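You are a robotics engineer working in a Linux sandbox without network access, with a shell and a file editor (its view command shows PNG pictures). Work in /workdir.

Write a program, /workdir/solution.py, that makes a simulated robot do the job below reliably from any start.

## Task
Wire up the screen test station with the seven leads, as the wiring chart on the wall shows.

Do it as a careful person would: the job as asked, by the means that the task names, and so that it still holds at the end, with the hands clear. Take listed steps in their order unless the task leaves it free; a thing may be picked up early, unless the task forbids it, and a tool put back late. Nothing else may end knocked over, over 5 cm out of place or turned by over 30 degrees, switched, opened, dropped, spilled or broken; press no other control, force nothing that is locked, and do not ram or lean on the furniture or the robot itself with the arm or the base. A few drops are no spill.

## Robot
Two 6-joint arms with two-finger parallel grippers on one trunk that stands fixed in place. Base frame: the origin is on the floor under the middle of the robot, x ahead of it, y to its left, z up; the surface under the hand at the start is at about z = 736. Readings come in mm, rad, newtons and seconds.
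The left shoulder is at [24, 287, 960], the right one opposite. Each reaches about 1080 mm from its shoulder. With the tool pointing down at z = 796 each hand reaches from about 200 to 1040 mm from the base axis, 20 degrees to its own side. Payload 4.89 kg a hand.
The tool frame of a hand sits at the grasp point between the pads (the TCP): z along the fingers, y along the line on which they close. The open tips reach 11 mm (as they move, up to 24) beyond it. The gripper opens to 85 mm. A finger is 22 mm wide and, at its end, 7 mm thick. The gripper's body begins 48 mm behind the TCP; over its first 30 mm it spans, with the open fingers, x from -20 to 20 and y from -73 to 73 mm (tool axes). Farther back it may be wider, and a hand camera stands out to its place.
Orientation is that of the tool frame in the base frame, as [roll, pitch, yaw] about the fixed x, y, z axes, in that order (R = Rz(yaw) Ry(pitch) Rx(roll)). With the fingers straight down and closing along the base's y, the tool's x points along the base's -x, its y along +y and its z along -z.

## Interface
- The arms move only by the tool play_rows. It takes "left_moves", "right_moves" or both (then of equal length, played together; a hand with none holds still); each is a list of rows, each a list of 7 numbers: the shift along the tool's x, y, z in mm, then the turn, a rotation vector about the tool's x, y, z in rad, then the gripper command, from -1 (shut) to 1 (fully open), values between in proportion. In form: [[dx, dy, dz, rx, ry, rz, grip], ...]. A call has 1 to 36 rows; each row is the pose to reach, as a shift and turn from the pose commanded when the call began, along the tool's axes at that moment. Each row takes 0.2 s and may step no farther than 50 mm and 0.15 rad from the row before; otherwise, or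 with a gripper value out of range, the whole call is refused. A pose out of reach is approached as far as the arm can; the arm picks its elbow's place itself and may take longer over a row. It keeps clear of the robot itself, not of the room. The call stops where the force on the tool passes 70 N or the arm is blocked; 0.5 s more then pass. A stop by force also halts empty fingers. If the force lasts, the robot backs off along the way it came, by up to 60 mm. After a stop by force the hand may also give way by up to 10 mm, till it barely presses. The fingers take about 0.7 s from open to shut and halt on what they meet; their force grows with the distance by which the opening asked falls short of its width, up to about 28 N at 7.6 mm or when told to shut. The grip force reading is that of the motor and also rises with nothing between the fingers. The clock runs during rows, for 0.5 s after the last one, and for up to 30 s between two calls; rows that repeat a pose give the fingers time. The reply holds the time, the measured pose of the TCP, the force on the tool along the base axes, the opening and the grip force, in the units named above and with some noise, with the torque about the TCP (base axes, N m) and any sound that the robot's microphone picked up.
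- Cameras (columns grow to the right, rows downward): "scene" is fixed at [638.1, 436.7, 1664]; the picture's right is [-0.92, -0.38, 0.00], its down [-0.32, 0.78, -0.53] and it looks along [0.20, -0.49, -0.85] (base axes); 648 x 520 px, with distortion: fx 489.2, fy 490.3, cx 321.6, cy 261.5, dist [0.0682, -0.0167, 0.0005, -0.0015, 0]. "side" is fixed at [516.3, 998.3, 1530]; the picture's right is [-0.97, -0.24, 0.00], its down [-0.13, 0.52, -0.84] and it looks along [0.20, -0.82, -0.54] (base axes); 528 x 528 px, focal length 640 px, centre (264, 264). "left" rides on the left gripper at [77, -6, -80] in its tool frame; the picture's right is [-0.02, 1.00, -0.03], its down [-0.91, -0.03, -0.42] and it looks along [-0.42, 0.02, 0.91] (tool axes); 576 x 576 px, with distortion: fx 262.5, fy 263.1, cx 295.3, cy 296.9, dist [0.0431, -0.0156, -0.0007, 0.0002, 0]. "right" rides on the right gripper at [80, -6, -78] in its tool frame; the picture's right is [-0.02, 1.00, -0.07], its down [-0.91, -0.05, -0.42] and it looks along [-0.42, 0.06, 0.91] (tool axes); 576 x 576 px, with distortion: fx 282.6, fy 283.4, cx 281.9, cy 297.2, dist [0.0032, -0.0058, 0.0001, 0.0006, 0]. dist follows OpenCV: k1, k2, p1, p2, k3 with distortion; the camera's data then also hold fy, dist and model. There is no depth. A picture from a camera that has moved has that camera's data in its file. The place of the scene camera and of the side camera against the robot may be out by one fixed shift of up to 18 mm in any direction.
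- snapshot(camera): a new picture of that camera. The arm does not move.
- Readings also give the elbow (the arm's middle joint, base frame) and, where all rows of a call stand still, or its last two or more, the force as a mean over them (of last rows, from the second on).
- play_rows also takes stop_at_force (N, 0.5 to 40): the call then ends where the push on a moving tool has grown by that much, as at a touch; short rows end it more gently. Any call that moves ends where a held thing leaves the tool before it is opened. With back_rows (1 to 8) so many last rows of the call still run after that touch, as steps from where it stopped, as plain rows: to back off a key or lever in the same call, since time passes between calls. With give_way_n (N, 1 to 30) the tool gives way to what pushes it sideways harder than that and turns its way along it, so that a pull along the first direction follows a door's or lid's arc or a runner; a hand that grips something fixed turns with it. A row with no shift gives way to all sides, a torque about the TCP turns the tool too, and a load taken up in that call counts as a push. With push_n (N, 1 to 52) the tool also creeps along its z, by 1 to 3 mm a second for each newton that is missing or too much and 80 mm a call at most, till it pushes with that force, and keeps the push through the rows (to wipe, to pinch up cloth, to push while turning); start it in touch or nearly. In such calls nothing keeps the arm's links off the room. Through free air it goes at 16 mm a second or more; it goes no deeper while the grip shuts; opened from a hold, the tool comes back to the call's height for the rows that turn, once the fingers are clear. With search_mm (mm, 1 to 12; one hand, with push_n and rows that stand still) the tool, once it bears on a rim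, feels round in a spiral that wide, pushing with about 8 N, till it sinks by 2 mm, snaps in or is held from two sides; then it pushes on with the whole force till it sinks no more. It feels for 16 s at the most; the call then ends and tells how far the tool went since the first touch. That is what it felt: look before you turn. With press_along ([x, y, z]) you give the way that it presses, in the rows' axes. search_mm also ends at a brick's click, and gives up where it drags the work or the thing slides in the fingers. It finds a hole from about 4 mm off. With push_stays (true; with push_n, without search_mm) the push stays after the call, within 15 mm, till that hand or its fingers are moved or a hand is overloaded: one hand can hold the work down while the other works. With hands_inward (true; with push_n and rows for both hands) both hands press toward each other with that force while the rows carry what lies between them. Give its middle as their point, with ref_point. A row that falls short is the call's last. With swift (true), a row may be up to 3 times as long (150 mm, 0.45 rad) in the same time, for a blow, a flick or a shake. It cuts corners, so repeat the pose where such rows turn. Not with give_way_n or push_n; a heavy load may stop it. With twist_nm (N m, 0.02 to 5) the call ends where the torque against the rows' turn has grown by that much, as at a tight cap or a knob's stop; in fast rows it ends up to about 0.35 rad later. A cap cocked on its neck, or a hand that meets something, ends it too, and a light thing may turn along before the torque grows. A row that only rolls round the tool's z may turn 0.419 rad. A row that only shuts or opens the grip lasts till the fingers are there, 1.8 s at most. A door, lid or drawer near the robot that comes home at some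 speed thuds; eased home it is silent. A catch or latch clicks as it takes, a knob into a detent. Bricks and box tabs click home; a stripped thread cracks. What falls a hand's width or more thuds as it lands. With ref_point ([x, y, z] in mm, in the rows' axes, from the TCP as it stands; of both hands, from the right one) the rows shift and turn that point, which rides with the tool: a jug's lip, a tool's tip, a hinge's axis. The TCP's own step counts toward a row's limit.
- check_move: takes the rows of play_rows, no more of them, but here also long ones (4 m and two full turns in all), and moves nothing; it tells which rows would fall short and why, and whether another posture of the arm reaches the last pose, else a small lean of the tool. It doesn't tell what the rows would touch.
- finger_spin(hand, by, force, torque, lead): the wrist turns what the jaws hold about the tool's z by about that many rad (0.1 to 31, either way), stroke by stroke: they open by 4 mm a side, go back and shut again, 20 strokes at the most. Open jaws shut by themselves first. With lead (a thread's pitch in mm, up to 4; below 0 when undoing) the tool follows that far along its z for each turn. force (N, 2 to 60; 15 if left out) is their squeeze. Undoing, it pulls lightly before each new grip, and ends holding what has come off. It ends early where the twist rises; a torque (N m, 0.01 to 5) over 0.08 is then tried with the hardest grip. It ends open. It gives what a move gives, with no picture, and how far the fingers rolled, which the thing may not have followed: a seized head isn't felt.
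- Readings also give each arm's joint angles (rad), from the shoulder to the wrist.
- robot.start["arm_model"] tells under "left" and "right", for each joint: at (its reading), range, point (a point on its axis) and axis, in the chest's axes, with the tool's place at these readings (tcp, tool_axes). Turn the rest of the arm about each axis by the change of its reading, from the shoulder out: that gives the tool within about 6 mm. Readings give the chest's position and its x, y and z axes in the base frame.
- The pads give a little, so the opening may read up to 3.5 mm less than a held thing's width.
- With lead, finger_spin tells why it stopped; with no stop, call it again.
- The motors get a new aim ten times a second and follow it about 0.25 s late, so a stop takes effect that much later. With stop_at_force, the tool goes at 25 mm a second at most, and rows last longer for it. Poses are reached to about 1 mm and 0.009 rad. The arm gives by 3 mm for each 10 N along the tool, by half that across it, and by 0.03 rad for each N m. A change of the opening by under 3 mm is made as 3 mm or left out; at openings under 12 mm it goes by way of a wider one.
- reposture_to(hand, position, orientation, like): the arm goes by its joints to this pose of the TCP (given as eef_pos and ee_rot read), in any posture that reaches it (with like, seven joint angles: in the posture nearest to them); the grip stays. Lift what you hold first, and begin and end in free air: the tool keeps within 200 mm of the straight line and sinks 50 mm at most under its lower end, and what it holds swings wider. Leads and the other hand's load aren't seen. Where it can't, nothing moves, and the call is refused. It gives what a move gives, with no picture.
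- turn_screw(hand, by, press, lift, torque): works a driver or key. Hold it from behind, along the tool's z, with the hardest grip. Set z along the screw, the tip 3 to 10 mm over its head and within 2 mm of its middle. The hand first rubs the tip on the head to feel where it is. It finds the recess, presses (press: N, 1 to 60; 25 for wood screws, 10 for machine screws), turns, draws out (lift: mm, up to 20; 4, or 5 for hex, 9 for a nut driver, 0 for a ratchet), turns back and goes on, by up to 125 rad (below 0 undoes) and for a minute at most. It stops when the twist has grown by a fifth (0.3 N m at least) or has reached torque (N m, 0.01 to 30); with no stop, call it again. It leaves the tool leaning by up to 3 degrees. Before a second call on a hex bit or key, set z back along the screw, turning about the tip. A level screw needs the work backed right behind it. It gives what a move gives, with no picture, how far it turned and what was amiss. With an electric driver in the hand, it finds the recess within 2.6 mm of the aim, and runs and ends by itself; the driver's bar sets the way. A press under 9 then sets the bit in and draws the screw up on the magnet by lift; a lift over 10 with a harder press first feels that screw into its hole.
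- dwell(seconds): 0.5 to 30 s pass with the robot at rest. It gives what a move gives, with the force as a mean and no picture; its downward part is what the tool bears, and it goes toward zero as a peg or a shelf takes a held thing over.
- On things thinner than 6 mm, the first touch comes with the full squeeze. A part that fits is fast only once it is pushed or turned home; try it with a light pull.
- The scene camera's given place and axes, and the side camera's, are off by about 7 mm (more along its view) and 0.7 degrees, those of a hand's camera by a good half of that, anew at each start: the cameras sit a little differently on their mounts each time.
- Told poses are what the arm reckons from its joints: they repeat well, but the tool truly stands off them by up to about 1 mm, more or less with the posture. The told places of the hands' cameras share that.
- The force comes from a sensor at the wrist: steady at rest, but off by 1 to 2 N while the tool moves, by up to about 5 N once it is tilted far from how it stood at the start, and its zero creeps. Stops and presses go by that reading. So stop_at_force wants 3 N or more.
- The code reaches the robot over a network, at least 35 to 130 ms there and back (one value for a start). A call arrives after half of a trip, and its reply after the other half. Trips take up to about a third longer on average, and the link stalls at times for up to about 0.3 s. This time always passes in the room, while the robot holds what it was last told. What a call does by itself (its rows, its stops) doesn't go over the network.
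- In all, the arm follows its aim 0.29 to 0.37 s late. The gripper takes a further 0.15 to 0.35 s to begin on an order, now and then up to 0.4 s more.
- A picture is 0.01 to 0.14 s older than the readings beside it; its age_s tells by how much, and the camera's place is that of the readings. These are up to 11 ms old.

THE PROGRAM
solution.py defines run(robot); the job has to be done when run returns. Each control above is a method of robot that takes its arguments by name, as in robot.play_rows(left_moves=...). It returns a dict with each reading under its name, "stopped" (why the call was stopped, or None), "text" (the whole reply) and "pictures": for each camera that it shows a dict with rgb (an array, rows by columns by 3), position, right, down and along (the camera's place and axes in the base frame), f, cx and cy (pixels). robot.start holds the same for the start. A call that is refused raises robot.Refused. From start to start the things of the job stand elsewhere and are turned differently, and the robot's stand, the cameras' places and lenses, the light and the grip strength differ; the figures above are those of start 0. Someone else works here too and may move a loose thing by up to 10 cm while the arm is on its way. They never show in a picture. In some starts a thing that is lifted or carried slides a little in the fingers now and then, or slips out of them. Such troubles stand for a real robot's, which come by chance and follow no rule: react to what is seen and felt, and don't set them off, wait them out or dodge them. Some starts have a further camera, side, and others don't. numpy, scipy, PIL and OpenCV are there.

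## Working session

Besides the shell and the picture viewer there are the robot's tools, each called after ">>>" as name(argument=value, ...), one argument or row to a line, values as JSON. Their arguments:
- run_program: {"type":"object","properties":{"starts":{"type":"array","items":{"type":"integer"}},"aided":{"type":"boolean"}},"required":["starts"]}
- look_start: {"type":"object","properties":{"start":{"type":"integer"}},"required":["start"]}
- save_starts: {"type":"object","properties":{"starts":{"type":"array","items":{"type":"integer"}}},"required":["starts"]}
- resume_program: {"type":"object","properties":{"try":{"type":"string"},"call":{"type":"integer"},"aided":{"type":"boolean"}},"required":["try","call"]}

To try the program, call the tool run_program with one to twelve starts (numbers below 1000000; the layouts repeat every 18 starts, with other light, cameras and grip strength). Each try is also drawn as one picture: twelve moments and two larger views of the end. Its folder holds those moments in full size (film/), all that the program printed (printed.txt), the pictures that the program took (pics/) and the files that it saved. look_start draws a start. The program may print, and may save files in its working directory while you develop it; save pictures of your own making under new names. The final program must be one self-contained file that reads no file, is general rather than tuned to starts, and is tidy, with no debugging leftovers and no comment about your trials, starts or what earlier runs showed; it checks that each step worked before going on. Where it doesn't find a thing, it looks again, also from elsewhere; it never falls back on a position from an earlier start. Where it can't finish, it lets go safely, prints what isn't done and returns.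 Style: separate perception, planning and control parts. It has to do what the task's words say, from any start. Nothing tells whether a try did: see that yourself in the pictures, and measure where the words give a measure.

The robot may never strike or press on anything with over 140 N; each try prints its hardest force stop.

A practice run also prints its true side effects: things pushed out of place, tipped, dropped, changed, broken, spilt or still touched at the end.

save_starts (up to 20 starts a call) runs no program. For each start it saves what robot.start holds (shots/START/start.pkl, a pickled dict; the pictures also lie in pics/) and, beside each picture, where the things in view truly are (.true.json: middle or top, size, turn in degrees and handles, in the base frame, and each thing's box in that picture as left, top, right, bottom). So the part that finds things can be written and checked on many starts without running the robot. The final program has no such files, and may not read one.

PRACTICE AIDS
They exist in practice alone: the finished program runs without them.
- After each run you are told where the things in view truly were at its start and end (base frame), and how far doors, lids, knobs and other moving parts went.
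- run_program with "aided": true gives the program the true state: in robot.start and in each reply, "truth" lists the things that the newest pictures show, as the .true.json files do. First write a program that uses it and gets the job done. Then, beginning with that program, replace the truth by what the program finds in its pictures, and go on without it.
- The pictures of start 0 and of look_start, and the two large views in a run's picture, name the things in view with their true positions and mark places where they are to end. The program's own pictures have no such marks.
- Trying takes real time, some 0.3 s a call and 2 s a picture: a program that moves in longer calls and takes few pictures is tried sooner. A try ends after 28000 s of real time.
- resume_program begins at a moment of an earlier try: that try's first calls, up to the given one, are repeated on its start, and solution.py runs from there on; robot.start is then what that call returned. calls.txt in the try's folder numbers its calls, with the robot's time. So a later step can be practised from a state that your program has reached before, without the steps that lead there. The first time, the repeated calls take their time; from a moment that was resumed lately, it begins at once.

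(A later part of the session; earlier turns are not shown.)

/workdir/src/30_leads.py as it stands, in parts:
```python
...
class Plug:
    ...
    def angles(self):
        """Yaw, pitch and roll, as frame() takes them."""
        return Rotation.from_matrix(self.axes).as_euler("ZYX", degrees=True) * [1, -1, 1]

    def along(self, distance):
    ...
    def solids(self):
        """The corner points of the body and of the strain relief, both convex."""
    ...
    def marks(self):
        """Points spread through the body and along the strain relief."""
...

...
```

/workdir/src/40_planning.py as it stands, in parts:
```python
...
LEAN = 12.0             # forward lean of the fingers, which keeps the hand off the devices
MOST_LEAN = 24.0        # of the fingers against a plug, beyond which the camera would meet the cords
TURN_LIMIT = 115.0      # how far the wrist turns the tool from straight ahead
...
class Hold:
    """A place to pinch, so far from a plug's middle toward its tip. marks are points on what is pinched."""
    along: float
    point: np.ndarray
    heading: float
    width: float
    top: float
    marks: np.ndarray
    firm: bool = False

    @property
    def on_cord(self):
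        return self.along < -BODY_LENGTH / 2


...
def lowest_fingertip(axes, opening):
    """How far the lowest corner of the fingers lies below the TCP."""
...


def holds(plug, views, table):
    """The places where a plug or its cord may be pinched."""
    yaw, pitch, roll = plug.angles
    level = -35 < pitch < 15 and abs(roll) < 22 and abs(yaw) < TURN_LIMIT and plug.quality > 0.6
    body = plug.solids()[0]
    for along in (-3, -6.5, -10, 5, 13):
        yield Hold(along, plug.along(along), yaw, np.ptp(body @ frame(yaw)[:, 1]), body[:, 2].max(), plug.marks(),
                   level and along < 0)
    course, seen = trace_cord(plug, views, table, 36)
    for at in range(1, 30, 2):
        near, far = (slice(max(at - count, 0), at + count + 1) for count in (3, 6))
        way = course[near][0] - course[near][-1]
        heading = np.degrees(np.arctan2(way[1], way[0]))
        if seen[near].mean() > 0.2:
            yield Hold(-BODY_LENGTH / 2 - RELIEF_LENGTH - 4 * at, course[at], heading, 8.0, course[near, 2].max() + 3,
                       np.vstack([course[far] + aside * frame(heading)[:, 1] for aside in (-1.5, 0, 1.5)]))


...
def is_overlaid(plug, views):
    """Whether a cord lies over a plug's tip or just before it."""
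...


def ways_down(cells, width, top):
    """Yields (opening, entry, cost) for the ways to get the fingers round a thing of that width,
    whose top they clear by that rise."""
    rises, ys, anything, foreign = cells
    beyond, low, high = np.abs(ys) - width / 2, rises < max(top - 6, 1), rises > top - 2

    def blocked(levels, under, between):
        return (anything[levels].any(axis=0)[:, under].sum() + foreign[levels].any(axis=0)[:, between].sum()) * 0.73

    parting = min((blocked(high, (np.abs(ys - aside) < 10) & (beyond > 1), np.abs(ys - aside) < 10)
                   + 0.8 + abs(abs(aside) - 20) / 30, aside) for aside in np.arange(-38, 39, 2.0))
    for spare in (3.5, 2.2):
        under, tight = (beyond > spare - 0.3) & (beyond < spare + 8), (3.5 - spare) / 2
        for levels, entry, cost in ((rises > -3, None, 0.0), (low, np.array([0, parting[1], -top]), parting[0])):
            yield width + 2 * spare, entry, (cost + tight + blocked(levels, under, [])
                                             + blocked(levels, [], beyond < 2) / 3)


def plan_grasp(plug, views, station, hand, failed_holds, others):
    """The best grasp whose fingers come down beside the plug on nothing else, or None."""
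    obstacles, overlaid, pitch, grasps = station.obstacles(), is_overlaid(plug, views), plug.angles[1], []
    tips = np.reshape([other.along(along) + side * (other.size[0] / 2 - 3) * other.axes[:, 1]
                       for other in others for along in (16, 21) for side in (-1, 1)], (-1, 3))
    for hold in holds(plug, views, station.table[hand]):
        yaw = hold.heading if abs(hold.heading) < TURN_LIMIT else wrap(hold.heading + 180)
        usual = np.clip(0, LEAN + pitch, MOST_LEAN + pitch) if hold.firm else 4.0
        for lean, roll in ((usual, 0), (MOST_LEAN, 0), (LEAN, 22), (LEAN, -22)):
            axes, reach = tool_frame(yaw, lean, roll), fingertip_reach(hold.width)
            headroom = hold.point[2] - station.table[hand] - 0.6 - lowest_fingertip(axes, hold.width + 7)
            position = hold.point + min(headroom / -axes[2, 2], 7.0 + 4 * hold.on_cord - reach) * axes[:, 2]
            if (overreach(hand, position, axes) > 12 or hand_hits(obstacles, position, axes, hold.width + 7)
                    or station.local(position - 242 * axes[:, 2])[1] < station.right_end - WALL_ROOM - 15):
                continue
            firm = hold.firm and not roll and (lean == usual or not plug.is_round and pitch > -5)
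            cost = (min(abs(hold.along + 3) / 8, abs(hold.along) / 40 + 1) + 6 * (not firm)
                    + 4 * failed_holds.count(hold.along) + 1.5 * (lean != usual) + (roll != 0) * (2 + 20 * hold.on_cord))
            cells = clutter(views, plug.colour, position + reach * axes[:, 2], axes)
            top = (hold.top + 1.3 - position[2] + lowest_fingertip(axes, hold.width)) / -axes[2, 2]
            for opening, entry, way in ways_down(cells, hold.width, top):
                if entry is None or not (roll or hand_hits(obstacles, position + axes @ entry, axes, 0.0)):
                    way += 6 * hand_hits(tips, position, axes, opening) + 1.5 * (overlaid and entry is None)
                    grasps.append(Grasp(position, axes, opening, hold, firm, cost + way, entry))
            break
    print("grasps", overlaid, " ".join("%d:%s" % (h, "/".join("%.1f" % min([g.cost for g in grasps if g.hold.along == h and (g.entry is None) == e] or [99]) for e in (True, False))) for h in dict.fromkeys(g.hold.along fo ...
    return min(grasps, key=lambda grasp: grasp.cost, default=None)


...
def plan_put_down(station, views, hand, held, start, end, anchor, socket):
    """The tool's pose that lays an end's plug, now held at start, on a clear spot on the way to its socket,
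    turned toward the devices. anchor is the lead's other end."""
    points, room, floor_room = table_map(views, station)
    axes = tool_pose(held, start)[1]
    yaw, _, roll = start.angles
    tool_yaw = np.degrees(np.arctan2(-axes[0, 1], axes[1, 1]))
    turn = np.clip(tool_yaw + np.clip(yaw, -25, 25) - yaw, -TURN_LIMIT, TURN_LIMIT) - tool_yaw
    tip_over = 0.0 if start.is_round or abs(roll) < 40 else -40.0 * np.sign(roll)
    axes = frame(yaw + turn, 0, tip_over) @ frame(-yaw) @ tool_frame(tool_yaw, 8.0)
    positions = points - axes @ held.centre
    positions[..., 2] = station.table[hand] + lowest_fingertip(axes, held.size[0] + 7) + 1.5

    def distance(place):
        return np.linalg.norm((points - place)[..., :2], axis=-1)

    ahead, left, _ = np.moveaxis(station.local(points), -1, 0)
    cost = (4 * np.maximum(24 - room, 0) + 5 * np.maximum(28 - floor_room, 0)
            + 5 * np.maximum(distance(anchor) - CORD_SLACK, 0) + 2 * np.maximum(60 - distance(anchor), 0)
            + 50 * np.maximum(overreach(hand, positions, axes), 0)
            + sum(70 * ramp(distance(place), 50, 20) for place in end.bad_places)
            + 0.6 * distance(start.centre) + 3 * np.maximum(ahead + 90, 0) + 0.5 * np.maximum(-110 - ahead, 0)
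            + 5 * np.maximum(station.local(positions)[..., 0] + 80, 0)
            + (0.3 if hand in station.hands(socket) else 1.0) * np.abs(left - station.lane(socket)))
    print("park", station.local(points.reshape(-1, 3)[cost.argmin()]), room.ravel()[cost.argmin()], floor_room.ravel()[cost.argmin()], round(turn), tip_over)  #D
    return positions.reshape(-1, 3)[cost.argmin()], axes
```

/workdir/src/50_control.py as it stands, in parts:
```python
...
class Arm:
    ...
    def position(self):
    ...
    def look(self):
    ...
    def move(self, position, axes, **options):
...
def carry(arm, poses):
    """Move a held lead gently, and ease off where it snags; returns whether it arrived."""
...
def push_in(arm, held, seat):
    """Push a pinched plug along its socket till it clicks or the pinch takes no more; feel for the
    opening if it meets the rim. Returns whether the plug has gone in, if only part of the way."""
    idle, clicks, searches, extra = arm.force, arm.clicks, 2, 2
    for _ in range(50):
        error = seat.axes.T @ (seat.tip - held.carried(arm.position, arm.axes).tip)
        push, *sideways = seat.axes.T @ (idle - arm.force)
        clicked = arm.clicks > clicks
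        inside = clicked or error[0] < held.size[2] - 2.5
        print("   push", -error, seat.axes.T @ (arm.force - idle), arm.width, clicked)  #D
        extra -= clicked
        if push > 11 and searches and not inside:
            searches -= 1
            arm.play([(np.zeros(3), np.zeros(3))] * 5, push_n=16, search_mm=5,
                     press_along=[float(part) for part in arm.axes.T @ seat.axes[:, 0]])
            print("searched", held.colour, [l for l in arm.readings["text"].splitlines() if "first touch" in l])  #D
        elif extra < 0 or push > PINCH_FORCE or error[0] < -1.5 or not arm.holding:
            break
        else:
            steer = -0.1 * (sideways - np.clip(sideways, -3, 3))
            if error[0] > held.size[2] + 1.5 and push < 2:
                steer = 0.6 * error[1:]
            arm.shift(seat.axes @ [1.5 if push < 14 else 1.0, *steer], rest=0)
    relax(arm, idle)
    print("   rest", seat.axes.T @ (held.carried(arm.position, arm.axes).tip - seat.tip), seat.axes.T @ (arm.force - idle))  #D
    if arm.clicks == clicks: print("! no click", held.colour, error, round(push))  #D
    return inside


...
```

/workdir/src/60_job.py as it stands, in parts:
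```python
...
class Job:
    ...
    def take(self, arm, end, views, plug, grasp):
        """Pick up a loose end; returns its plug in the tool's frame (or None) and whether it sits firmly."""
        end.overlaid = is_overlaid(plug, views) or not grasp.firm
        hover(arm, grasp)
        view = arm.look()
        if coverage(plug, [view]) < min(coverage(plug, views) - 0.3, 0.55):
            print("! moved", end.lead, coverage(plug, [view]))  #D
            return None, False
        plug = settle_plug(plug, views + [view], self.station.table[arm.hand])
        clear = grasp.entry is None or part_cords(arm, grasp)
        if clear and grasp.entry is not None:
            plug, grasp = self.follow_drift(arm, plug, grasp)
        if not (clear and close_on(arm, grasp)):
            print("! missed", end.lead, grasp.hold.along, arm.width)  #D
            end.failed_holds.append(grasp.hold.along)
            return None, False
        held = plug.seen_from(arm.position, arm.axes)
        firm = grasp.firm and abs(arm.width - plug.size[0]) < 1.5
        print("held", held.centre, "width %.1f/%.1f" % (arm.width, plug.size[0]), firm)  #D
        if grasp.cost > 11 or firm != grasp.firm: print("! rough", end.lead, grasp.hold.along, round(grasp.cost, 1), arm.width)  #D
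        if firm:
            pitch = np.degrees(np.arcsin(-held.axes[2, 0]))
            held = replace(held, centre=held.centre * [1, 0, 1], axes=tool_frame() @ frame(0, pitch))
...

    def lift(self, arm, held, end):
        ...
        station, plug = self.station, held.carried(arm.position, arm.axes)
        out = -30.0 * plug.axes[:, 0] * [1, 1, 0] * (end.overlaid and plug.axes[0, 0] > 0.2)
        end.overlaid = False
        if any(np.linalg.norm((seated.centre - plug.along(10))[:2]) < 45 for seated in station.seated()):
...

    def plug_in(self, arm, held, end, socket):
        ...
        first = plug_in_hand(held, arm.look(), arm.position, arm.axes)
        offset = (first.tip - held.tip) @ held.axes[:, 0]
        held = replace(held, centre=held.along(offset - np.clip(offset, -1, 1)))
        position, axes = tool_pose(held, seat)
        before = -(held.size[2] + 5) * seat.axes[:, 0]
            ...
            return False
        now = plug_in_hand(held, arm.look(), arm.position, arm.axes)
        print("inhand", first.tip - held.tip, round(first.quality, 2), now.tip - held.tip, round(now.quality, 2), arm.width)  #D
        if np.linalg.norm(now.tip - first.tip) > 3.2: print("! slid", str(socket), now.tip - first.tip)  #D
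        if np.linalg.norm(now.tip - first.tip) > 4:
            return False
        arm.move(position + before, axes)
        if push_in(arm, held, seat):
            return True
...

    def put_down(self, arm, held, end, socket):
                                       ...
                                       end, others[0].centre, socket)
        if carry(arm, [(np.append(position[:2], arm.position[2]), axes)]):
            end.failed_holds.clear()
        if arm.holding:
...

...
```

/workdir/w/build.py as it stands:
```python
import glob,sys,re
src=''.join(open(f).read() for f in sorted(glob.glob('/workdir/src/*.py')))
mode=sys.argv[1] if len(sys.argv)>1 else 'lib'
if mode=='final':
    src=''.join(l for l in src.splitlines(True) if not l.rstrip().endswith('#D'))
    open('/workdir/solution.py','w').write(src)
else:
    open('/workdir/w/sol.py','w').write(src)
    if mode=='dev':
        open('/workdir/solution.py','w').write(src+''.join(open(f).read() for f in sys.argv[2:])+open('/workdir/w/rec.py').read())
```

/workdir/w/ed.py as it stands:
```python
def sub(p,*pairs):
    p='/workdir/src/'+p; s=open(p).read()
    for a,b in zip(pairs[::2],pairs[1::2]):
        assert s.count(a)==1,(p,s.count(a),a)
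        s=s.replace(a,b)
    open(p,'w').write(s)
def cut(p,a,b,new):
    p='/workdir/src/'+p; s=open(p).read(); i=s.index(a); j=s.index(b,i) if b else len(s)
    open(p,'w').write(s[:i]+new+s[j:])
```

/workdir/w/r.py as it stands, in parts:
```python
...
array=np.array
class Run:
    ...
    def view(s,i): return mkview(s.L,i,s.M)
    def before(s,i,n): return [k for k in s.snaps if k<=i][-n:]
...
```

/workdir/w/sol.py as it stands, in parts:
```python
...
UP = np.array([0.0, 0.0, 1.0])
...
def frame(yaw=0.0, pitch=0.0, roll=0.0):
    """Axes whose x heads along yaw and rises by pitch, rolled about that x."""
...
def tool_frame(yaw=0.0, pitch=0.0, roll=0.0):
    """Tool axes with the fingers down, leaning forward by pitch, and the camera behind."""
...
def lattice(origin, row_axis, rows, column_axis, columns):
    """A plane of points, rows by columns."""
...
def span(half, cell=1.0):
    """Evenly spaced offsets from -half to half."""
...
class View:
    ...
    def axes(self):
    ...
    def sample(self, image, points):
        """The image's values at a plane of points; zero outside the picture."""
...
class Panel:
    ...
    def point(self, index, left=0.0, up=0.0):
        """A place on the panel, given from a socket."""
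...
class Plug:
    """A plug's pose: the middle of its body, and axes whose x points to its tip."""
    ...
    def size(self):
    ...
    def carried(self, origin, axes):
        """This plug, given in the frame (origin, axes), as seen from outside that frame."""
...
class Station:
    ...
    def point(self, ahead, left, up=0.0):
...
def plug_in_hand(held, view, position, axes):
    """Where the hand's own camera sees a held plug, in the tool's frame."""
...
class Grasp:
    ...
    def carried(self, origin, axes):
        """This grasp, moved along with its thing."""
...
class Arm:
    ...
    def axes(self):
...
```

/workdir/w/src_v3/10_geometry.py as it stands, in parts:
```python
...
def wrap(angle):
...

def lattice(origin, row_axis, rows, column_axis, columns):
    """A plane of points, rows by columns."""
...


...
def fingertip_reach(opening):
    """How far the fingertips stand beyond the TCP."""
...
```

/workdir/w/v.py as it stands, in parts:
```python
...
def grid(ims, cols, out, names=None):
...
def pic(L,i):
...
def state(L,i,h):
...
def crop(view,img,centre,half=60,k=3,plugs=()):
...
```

View /workdir/w/o.png

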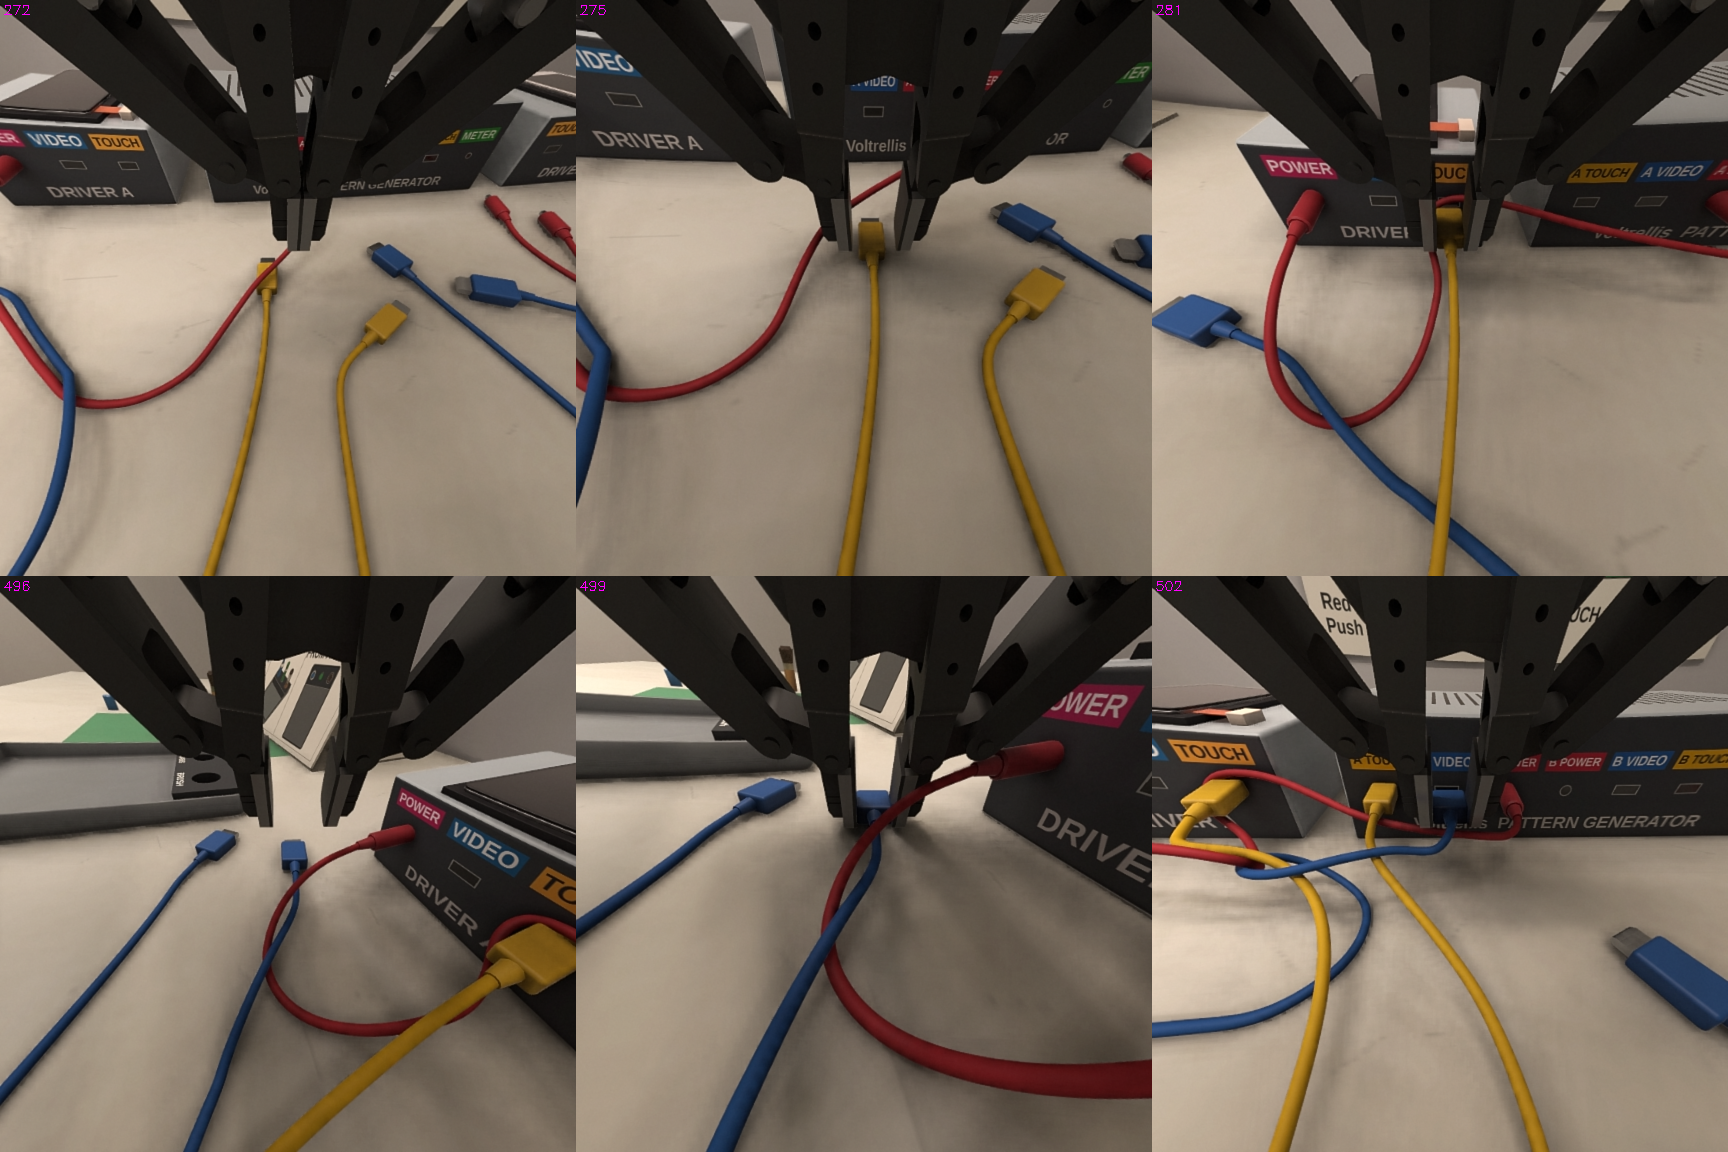

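```bash
cd /workdir/w && cat > t16.py <<'E'
from r import *
R=Run('15/11'); ims=[]
for k,col,c in ((278,'yellow',[-6.1,0,23.8]),(281,'yellow',[-6.1,0,23.8]),(499,'blue',[-4.9,0,26]),(502,'blue',[-4.9,0,26])):
    w=R.view(k); pos,ax,wd=state(R.L,k,'left'); held=Plug(col,np.array(c),tool_frame()@frame(0,-12),R.st.scale)
    f=plug_in_hand(held,w,pos,ax); print(f.tip-held.tip,f.quality)
    P=held.carried(pos,ax)
    ims+=[crop(w,np.sqrt(w.rgb)*260,P.centre,35,5),crop(w,w.masks[col]*200,P.centre,35,5,[P,f.carried(pos,ax)])]
grid(ims,4,'o.png')
E
python3 t16.py
```

```text
[ 1.4 -1.3 -0.3] 0.7655937892205549
[-0.2 -1.   0. ] 0.7611115273781053
[ 3.5  1.  -0.7] 0.5749811116407417
[ 1.5 -1.1 -0.3] 0.6637583103971613
```

View /workdir/w/o.png

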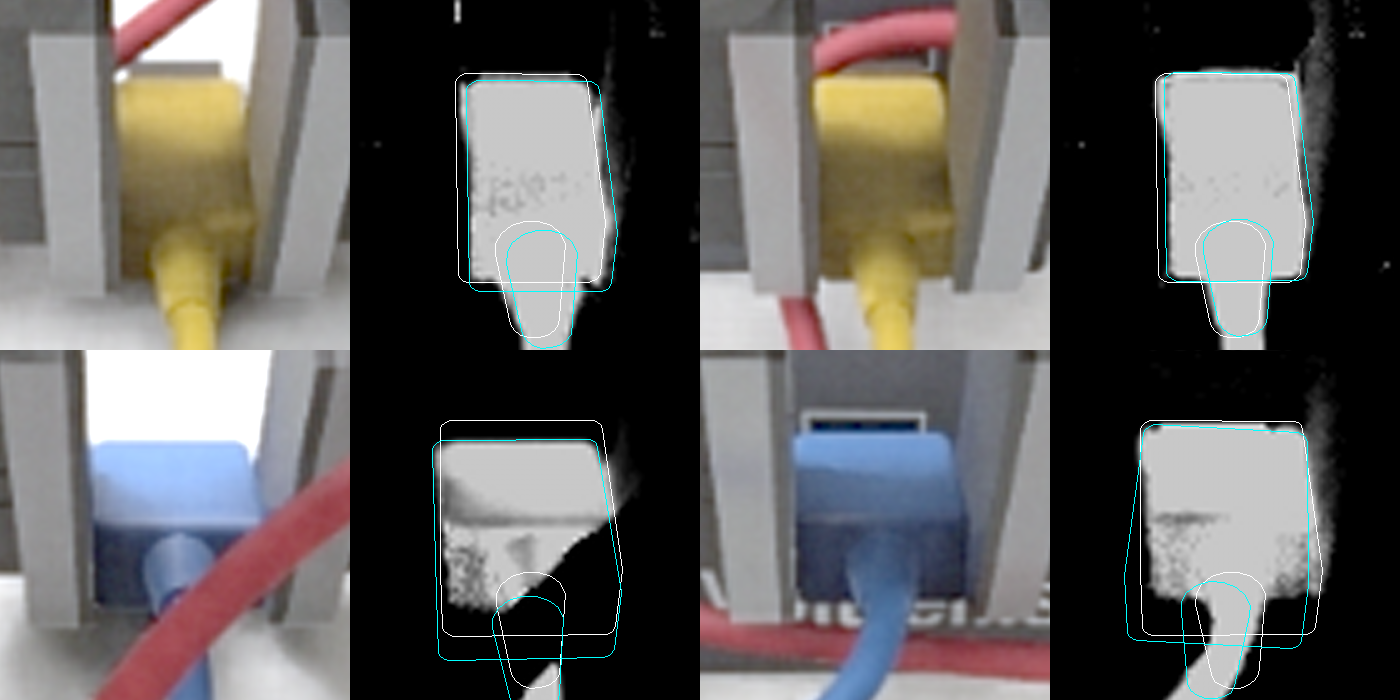

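```bash
cd /workdir/w && cat > rl.py <<'E'
import re,glob,sys,numpy as np
out=[]
for d in sorted(sum((glob.glob(f'/workdir/runs/{int(a):03d}_start*') for a in sys.argv[1:]),[])):
    cur=None
    for l in open(d+'/debug.txt'):
        m=re.search(r'^\[(\d+).*settle (blue|yellow) dz (\S+) \[(.*?)\] \S+ (\S+)',l)
        if 'settle' in l: cur=None
        if m: a=list(map(float,m[4].split())); cur=[abs((a[2]+90)%180-90),m[2][0],d[-11:].replace('_start','/').lstrip('/0')+':'+m[1],'dz'+m[3][:-1],'p%d'%a[1]]
        m=re.search(r'held .* width (\S+)/(\S+) (\w)',l)
        if m and cur: cur+=['w%+.1f'%(float(m[1])-float(m[2])),m[3]]; out.append(cur)
        if cur and 'searched' in l: cur.append('S')
        if cur and '>>' in l and 'snap' in l and 'SNAP' not in cur and 'None' in l: cur.append('SNAP')
        if 'gaps' in l: cur=None
last=None
for o in sorted(out):
    if o[0]>7 and not (last and o[2][:5]==last[2][:5] and o[0]-last[0]<.5 and 36<o[0]<39): print(round(o[0]),*o[1:],end=' | ')
    last=o
E
python3 rl.py 9 10 15; python3 r.py i 15/11 1554 1556 1560 1563 1583 1587
```

```text
7 y 10/13:338 dz0.2 p1 w+0.0 T SNAP | 7 y 10/10:96 dz0.8 p2 w-8.4 F | 8 y 10/1:864 dz0.3 p2 w-0.3 T SNAP | 8 b 10/13:674 dz0.9 p4 w+0.3 T SNAP | 9 y 10/4:454 dz10.0 p1 w-13.2 F | 10 y 15/15:939 dz5.9 p-21 w-0.1 T SNAP | 11 b 9/2:857 dz4.9 p4 w-14.4 F | 11 y 9/1:387 dz0.6 p4 w-0.3 F | 14 y 9/4:443 dz10.0 p2 w-0.5 F | 16 b 10/12:331 dz2.1 p4 w-12.1 F | 17 b 10/11:1433 dz8.3 p-30 w+2.4 F | 17 b 10/11:1171 dz7.0 p-15 w+2.8 F | 18 y 10/1:802 dz6.0 p17 w-11.8 F | 23 b 10/11:1200 dz9.4 p-31 w+2.7 F | 24 b 10/11:1229 dz9.1 p-31 w+2.7 F | 25 b 10/11:465 dz3.3 p0 w+0.6 F | 29 b 10/11:351 dz3.9 p0 w-15.6 F | 30 b 10/11:525 dz4.5 p0 w+2.7 F | 32 b 10/6:239 dz0.0 p4 w-11.9 F | 37 b 15/11:2909 dz3.3 p0 w+2.6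 F | 39 b 15/11:1262 dz3.7 p-1 w-16.3 F | 40 b 15/11:2764 dz4.5 p1 w-15.7 F | 42 b 15/11:1412 dz5.1 p3 w-15.7 F | 43 b 15/11:1473 dz5.3 p4 w-16.3 F | 43 b 15/11:1354 dz5.5 p4 w+2.3 F | 44 b 15/11:1383 dz5.5 p4 w-16.3 F | 45 b 15/11:1291 dz5.6 p5 w-16.3 F | 46 b 15/11:1502 dz5.7 p6 w-15.7 F | 49 b 15/11:711 dz6.9 p9 w-16.3 F | 51 b 15/11:1320 dz6.8 p8 w-15.7 F | 54 b 10/11:1404 dz5.9 p-3 w-8.2 F | 62 b 10/12:1339 dz-0.8 p-2 w-11.8 F | 70 b 15/11:618 dz6.0 p2 w-15.7 F | 70 b 9/2:945 dz8.7 p-17 w-15.8 F | 73 b 15/11:682 dz5.2 p1 w-15.7 F | 74 b 10/11:1462 dz5.4 p-1 w-8.2 F | 75 b 15/11:650 dz4.5 p-1 w-15.7 F | 
```

View /workdir/w/o.png

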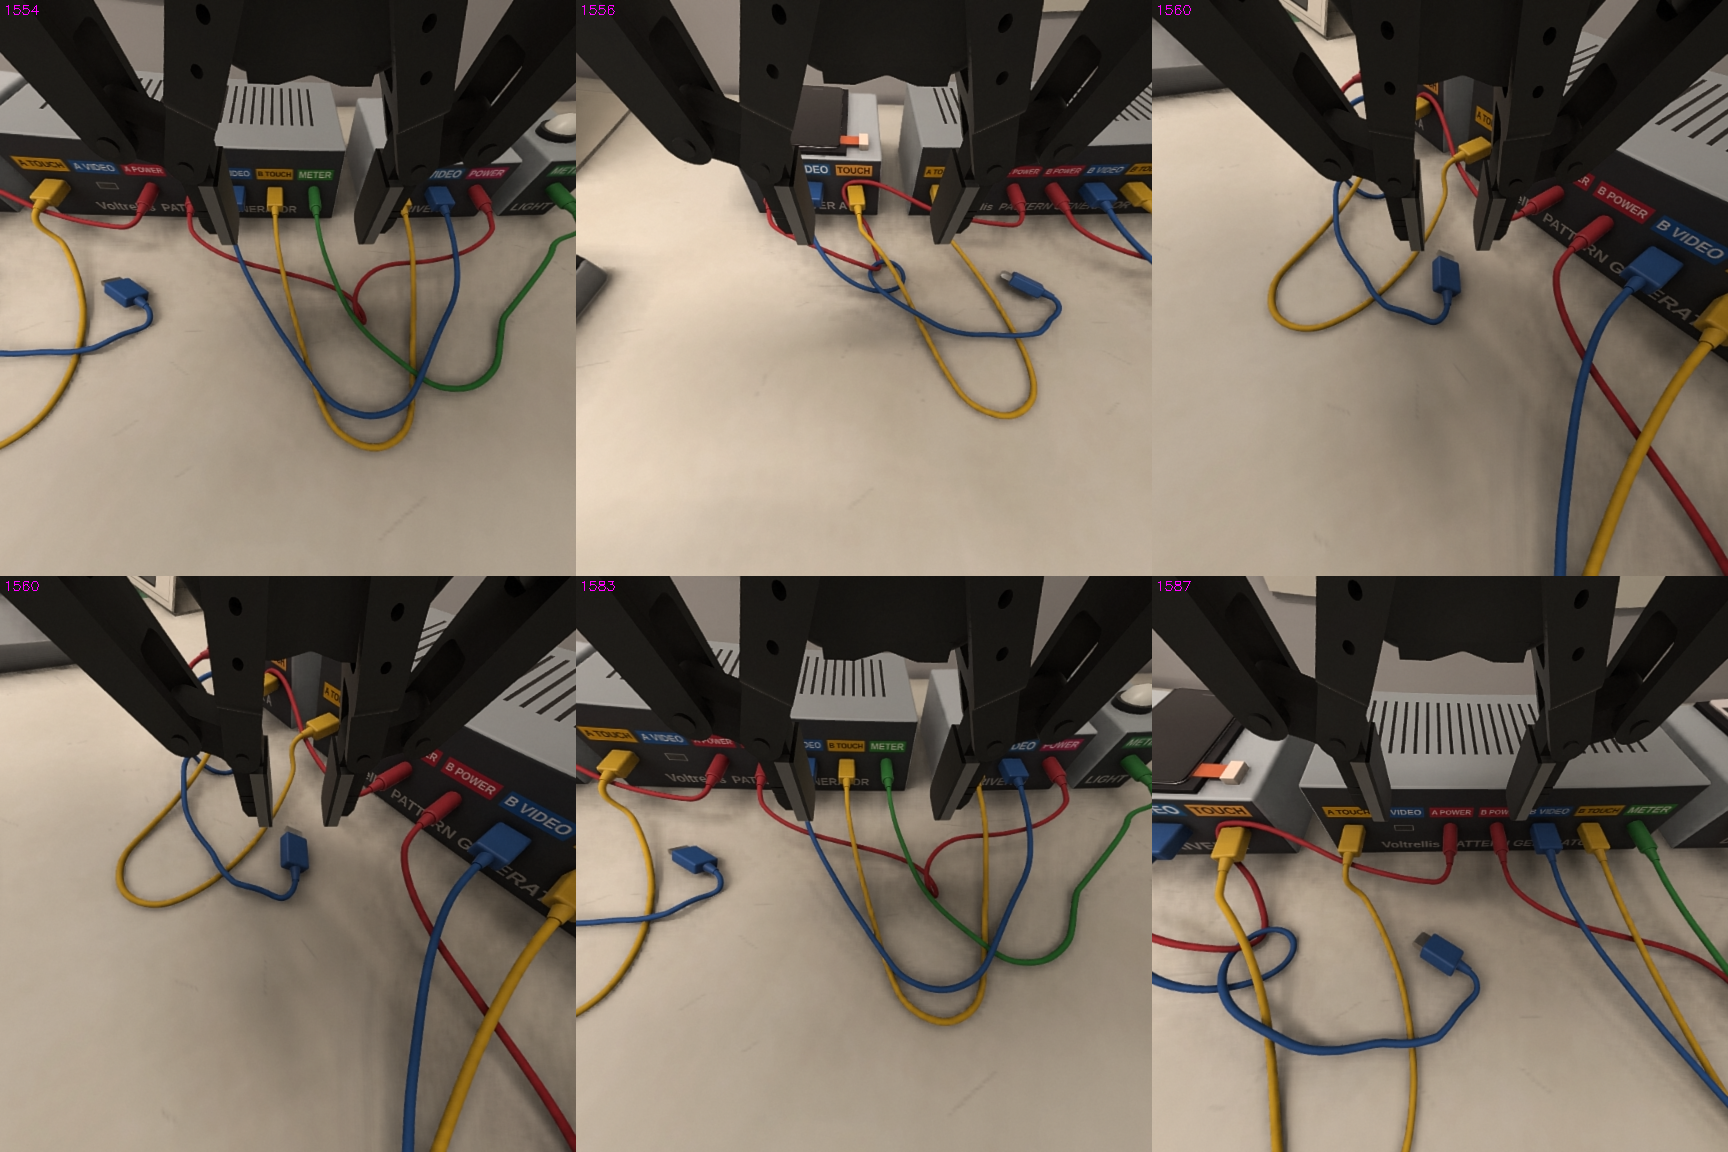

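```bash
cd /workdir/w && python3 - <<'E'
from ed import *
open('/workdir/src/35_station.py','a').write('''

def cord_on_tip(plug, view):
    """Whether the hand's own camera sees a cord lie across the front of a plug that is held before a panel."""
    alongs = np.arange(6, 25.0)
    points = lattice(plug.centre + plug.size[1] / 2 * UP, plug.axes[:, 0], alongs, plug.axes[:, 1], span(4))
    own, coloured, chroma = (view.sample(image, points) for image in (view.masks[plug.colour], view.coloured, view.chroma))
    cord = (coloured - own * (alongs < 19)[:, None] > 0.5) & (chroma > 0.15)
    if cord.sum() > 3: print("! cord on tip", cord.sum())  #D
    return cord.sum() > 15
''')
E
python3 build.py; cat > t17.py <<'E'
from r import *
import glob,io,contextlib
ims=[];names=[];N=0
for d in sorted(glob.glob('/workdir/runs/01[05]_start*')):
    R=Run(d[9:]) if 0 else Run(str(int(d[14:17]))+'/'+d.split('start')[1])
    for n,t in R.lines:
        if t.startswith('STEP'): col=t.split("'")[1]
        if t.startswith('held'): c=np.array(re.search(r'\[(.*?)\]',t)[1].split(),float)
        if t.startswith('inhand'):
            w=R.view(n); pos,ax,_=state(R.L,n,R.L[n][1]['camera']); P=Plug(col,pos+ax@c,R.st.axes,R.st.scale); N+=1
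            with contextlib.redirect_stdout(io.StringIO()) as f: r=cord_on_tip(P,w)
            if f.getvalue(): ims.append(crop(w,np.sqrt(w.rgb)*230,P.centre,50,2.5)); names.append(f'{d[15:]}:{n} {f.getvalue().split()[-1]}')
print(N,names); grid(ims,6,'o.png',names)
E
python3 t17.py
```

```text
210 ['10_start0:299 27', '10_start11:232 74', '10_start6:284 65', '10_start7:784 70', '15_start11:281 74']
```

View /workdir/w/o.png

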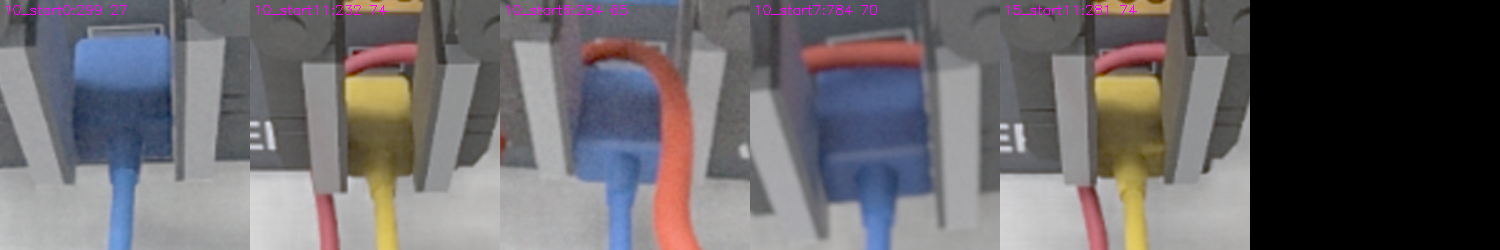

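```bash
cd /workdir/w && grep -E "^\[(2[67][0-9]|28[0-4]) " ../runs/010_start6/debug.txt | grep -E "STEP|grasps|plug|held" | cut -c1-120;  grep -E "^\[(7[67][0-9]|78[0-4]) " ../runs/010_start7/debug.txt | grep -E "STEP|grasps|plug|held" | cut -c1-120; python3 - <<'E'
from r import *
ims=[]
for run,n in (('10/6',284),('10/7',784)):
    R=Run(run); ims+=[pic(R.L,k)['rgb'][::-1,::-1][100:480,90:490] for k in R.before(n,4)]
grid(ims,4,'o.png')
E
```

```text
[268 389s] STEP ('blue', 'A') [-141.6  238.9    7. ] -> driver A left
[274 401s] grasps False 0:11.0/0.8 1:11.1/1.2 2:11.8/1.7 3:14.2/4.8 4:16.4/5.8 5:28.2/3.9 6:25.1/4.1 7:19.5/7.9 8:22.6/1
[274 401s] plug [-141.  238.    6.] [51.6  2.2 -2.2] 0.92 hold 0 True 0.8 [  0.  -20.  -12.3]
[280 413s] held [-3.3 -0.  22.5] width 19.1/18.7 True
[768 1167s] STEP ('blue', 'B') [-47.2  -3.4   7. ] -> pattern generator right
[774 1178s] grasps False 0:45.1/19.4 1:40.8/12.2 2:20.1/1.9 3:33.4/16.0 5:32.6/7.9 6:34.6/8.1 7:20.6/8.3 8:18.8/12.5 9:3
[774 1178s] plug [-48.4  -2.4   7.9] [-37.4 -11.   -1.1] 0.91 hold 2 True 1.9 [  0.   14.  -14.3]
[780 1190s] held [-10.4  -0.3  19. ] width 19.5/19.3 True
```

View /workdir/w/o.png

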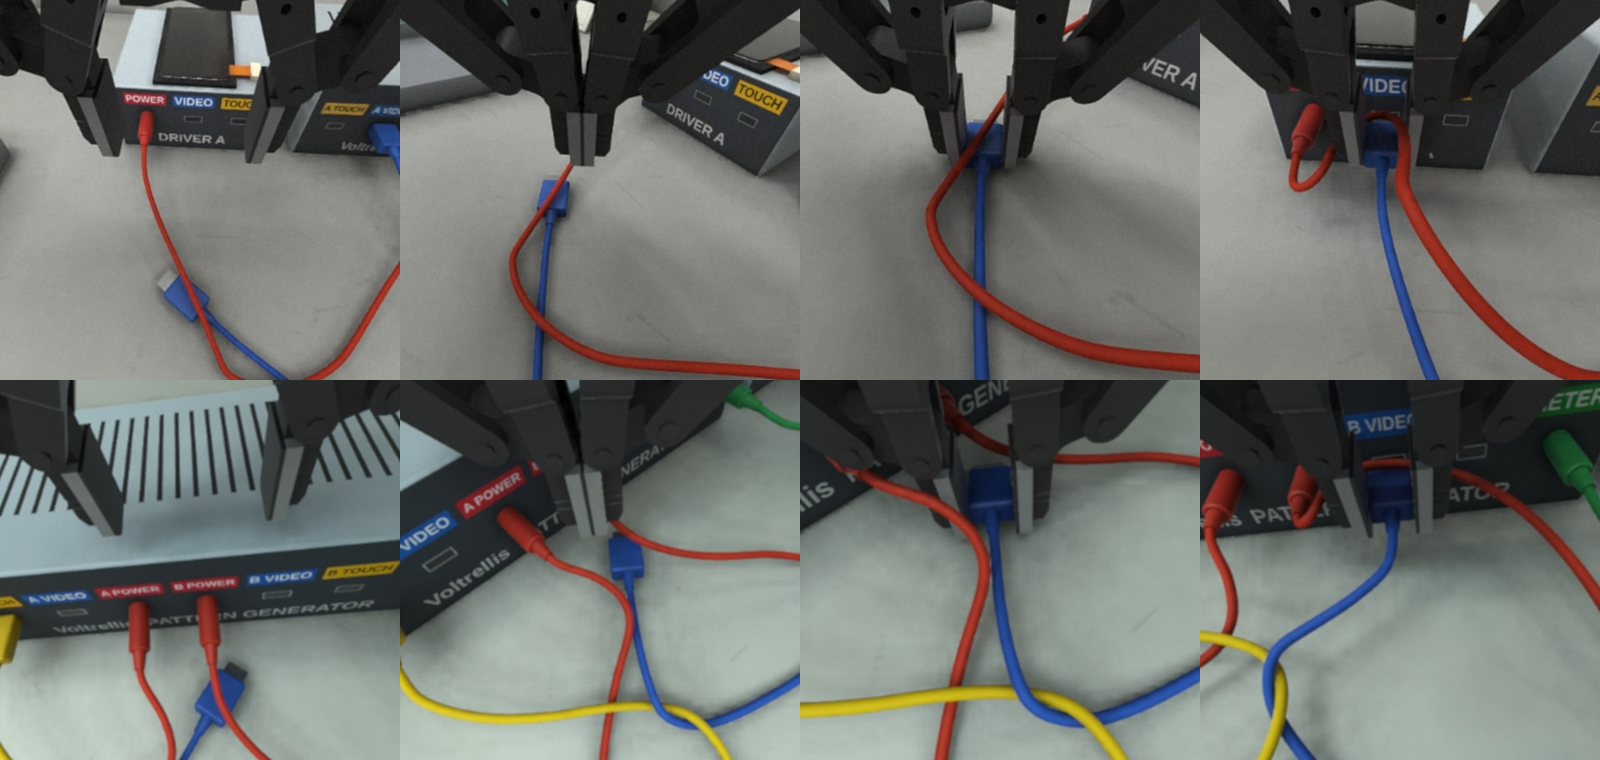

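```bash
cd /workdir/w && python3 - <<'E'
from ed import *
sub('40_planning.py','''    marks: np.ndarray
    firm: bool = False

    @property''','''    marks: np.ndarray
    firm: bool = False
    roll: float = 0.0

    @property''',
'''    level = -35 < pitch < 15 and abs(roll) < 22 and abs(yaw) < TURN_LIMIT and plug.quality > 0.6
    body = plug.solids()[0]
    for along in (-3, -6.5, -10, 5, 13):
        yield Hold(along, plug.along(along), yaw, np.ptp(body @ frame(yaw)[:, 1]), body[:, 2].max(), plug.marks(),
                   level and along < 0)
''','''    level = -35 < pitch < 15 and abs(yaw) < TURN_LIMIT and plug.quality > 0.6
    body = plug.solids()[0]
    places = [(along, 0.0) for along in (-3, -6.5, -10, 5, 13)]
    if level and 15 < abs(roll) < 45:
        places += [(along, np.sign(roll) * min(0.6 * abs(roll), 25)) for along in (-6.5, -10)]
    for along, tilt in places:
        yield Hold(along, plug.along(along), yaw, np.ptp(body @ frame(yaw, 0, tilt)[:, 1]), body[:, 2].max(),
                   plug.marks(), level and along < 0 and (abs(roll) <= 15 or tilt != 0), tilt)
''',
'''        usual = np.clip(0, LEAN + pitch, MOST_LEAN + pitch) if hold.firm else 4.0
        for lean, roll in ((usual, 0), (MOST_LEAN, 0), (LEAN, 22), (LEAN, -22)):
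            axes, reach = tool_frame(yaw, lean, roll), fingertip_reach(hold.width)
            headroom = hold.point[2] - station.table[hand] - 0.6 - lowest_fingertip(axes, hold.width + 7)
''','''        usual = np.clip(0, LEAN / (2 if hold.roll else 1) + pitch, MOST_LEAN + pitch) if hold.firm else 4.0
        for lean, roll in ((usual, hold.roll), (MOST_LEAN, 0), (LEAN, 22), (LEAN, -22)):
            axes, reach = tool_frame(yaw, lean, roll), fingertip_reach(hold.width)
            if hold.roll:
                axes = frame(yaw, pitch, roll) @ tool_frame(0, lean - pitch)
            headroom = (hold.point[2] - station.table[hand] - lowest_fingertip(axes, hold.width + 7)
                        - (-0.4 if hold.roll else 0.6))
''',
'''            firm = hold.firm and not roll and (lean == usual or not plug.is_round and pitch > -5)
            cost = (min(abs(hold.along + 3) / 8, abs(hold.along) / 40 + 1) + 6 * (not firm)
                    + 4 * failed_holds.count(hold.along) + 1.5 * (lean != usual) + (roll != 0) * (2 + 20 * hold.on_cord))
''','''            firm = hold.firm and roll == hold.roll and (lean == usual or not plug.is_round and pitch > -5)
            cost = (min(abs(hold.along + 3) / 8, abs(hold.along) / 40 + 1) + 6 * (not firm)
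                    + 4 * failed_holds.count(hold.along) + 1.5 * (lean != usual) + 2 * (roll != 0)
                    + hold.on_cord * (20 * (roll != 0) + 2 * (abs(plug.angles[2]) > 45)))
''',
'''    tip_over = 0.0 if start.is_round or abs(roll) < 40 else -40.0 * np.sign(roll)
''','''    tip_over = 0.0 if start.is_round or abs(roll) < 20 else -40.0 * np.sign(roll)
    if abs(roll) > 55 and end.tries % 3 == 0:
        tip_over = -tip_over
''')
sub('30_leads.py','''        """Yaw, pitch and roll, as frame() takes them."""
        return Rotation.from_matrix(self.axes).as_euler("ZYX", degrees=True) * [1, -1, 1]
''','''        """Yaw, pitch and roll, as frame() takes them; a plug is the same either way up."""
        yaw, dip, roll = Rotation.from_matrix(self.axes).as_euler("ZYX", degrees=True)
        return np.array([yaw, -dip, 0.0 if self.is_round else wrap(2 * roll) / 2])
''')
sub('60_job.py','end.overlaid = is_overlaid(plug, views) or not grasp.firm','end.overlaid = is_overlaid(plug, views) or grasp.entry is not None or not grasp.firm',
'''        out = -30.0 * plug.axes[:, 0] * [1, 1, 0] * (end.overlaid and plug.axes[0, 0] > 0.2)
''','''        out = np.minimum(-35.0 * frame(plug.angles[0])[:, 0], [0, 35, 0]) * (end.overlaid and plug.axes[0, 0] > -0.4)
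''',
'''        if np.linalg.norm(now.tip - first.tip) > 3.2: print("! slid", str(socket), now.tip - first.tip)  #D
        if np.linalg.norm(now.tip - first.tip) > 4:
            return False
        arm.move(position + before, axes)
''','''        slide = (now.centre - first.centre) @ held.axes[:, 0]
        if abs(slide) > 3.2: print("! slid", str(socket), now.tip - first.tip)  #D
        held = replace(held, centre=held.along(beyond(slide, 3.0)))
        if abs(slide) > 8 or cord_on_tip(held.carried(arm.position, arm.axes), view):
            return False
''','''        now = plug_in_hand(held, arm.look(), arm.position, arm.axes)
''','''        view = arm.look()
        now = plug_in_hand(held, view, arm.position, arm.axes)
''','''        offset = (first.tip - held.tip) @ held.axes[:, 0]
        held = replace(held, centre=held.along(offset - np.clip(offset, -1, 1)))
''','''        held = replace(held, centre=held.along(beyond((first.centre - held.centre) @ held.axes[:, 0], 1.0)))
''','''        if push_in(arm, held, seat):''','''        arm.move(position + before, axes)
        if push_in(arm, held, seat):''',
'''        if carry(arm, [(np.append(position[:2], arm.position[2]), axes)]):
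''','''        end.bad_places.append(held.carried(position, axes).centre)
        if carry(arm, [(np.append(position[:2], arm.position[2]), axes)]):
''')
sub('10_geometry.py','def lattice(','''def beyond(value, margin):
    """The part of a value that lies outside plus or minus margin."""
    return value - np.clip(value, -margin, margin)


def lattice(''')
sub('50_control.py','-0.1 * (sideways - np.clip(sideways, -3, 3))','-0.1 * beyond(sideways, 3.0)')
sub('40_planning.py','beyond, low, high = np.abs(ys)','beside, low, high = np.abs(ys)','& (beyond > 1), np.abs','& (beside > 1), np.abs','(beyond > spare - 0.3) & (beyond < spare + 8)','(beside > spare - 0.3) & (beside < spare + 8)','[], beyond < 2)','[], beside < 2)')
E
python3 build.py; python3 t15.py 15 11 | cut -c1-900; grep -n "^15[45][0-9]" ../runs/015_start11/calls.txt | head -12; head -3 ../runs/015_start11/calls.txt
```

```text
11 610:-51.5F9.2p>-51F11.2p 642:-59.5F9.3p>-51F10.9d 674:-59.5F8.5d>-3F9.2d 703:-91.5F9.3d>-91F11.3d 732:5F8.1p!>5F8.1p 1254:-91.5F9.3d>-91F9.3d 1283:-91.5F9.3d>-91F9.3d 1312:-51.5F9.1p>-51F11.1p 1346:-10F7.6d>-10F7.6d 1375:-51.5F8.9d>-51F8.9d 1404:-43.5F8.9p>-43F8.9p 1436:-10F6.9d>-10F6.9d 1465:-91.5F9.3d>-91F9.3d 1494:-51.5F8.3d>-51F10.3d 1523:-3F6.0d>-3F6.0d 1552:-3F6.0d>-3F6.0d 1581:-3F6.0d>-3F6.0d 1622:-3F6.0d>-3F6.0d 1651:-3F6.0d>-3F6.0d 1680:-3F6.0d>-3F6.0d 1709:-3F6.0d>-3F6.0d 1750:-3F6.0d>-3F6.0d 1791:-3F6.0d>-3F6.0d 1832:-3F6.0d>-3F6.0d 1861:-3F6.0d>-3F6.0d 1902:-3F6.0d>-3F6.0d 1943:-3F6.0d>-3F6.0d 1984:-3F6.0d>-3F6.0d 2025:-3F6.0d>-3F6.0d 2118:-3F6.0d>-3F6.0d 2147:-3F6.0d>-3F6.0d 2176:-3F6.0d>-3F6.0d 2205:-3F6.0d>-3F6.0d 2234:-3F6.0d>-3F6.0d 2263:-3F6.0d>-3F6.0d 2292:-3F6.0d>-3F6.0d 2321:-3F6.0d>-3F6.0d 2350:-3F6.0d>-3F6.0d 2379:-3F6.0d>-3F6.0d 2408:-3F6.0d>-3F6.0d 2437:-3F6.0
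1540:1540 2458.2 s play_rows
1541:1541 2459.8 s play_rows
1542:1542 2459.9 s snapshot
1543:1543 2462.0 s play_rows
1544:1544 2462.0 s snapshot
1545:1545 2464.5 s play_rows
1546:1546 2464.6 s snapshot
1547:1547 2467.3 s play_rows
1548:1548 2467.3 s snapshot
1549:1549 2469.4 s play_rows
1550:1550 2469.5 s snapshot
1551:1551 2471.9 s play_rows
1 0.1 s snapshot
2 0.2 s snapshot
3 1.9 s play_rows
```

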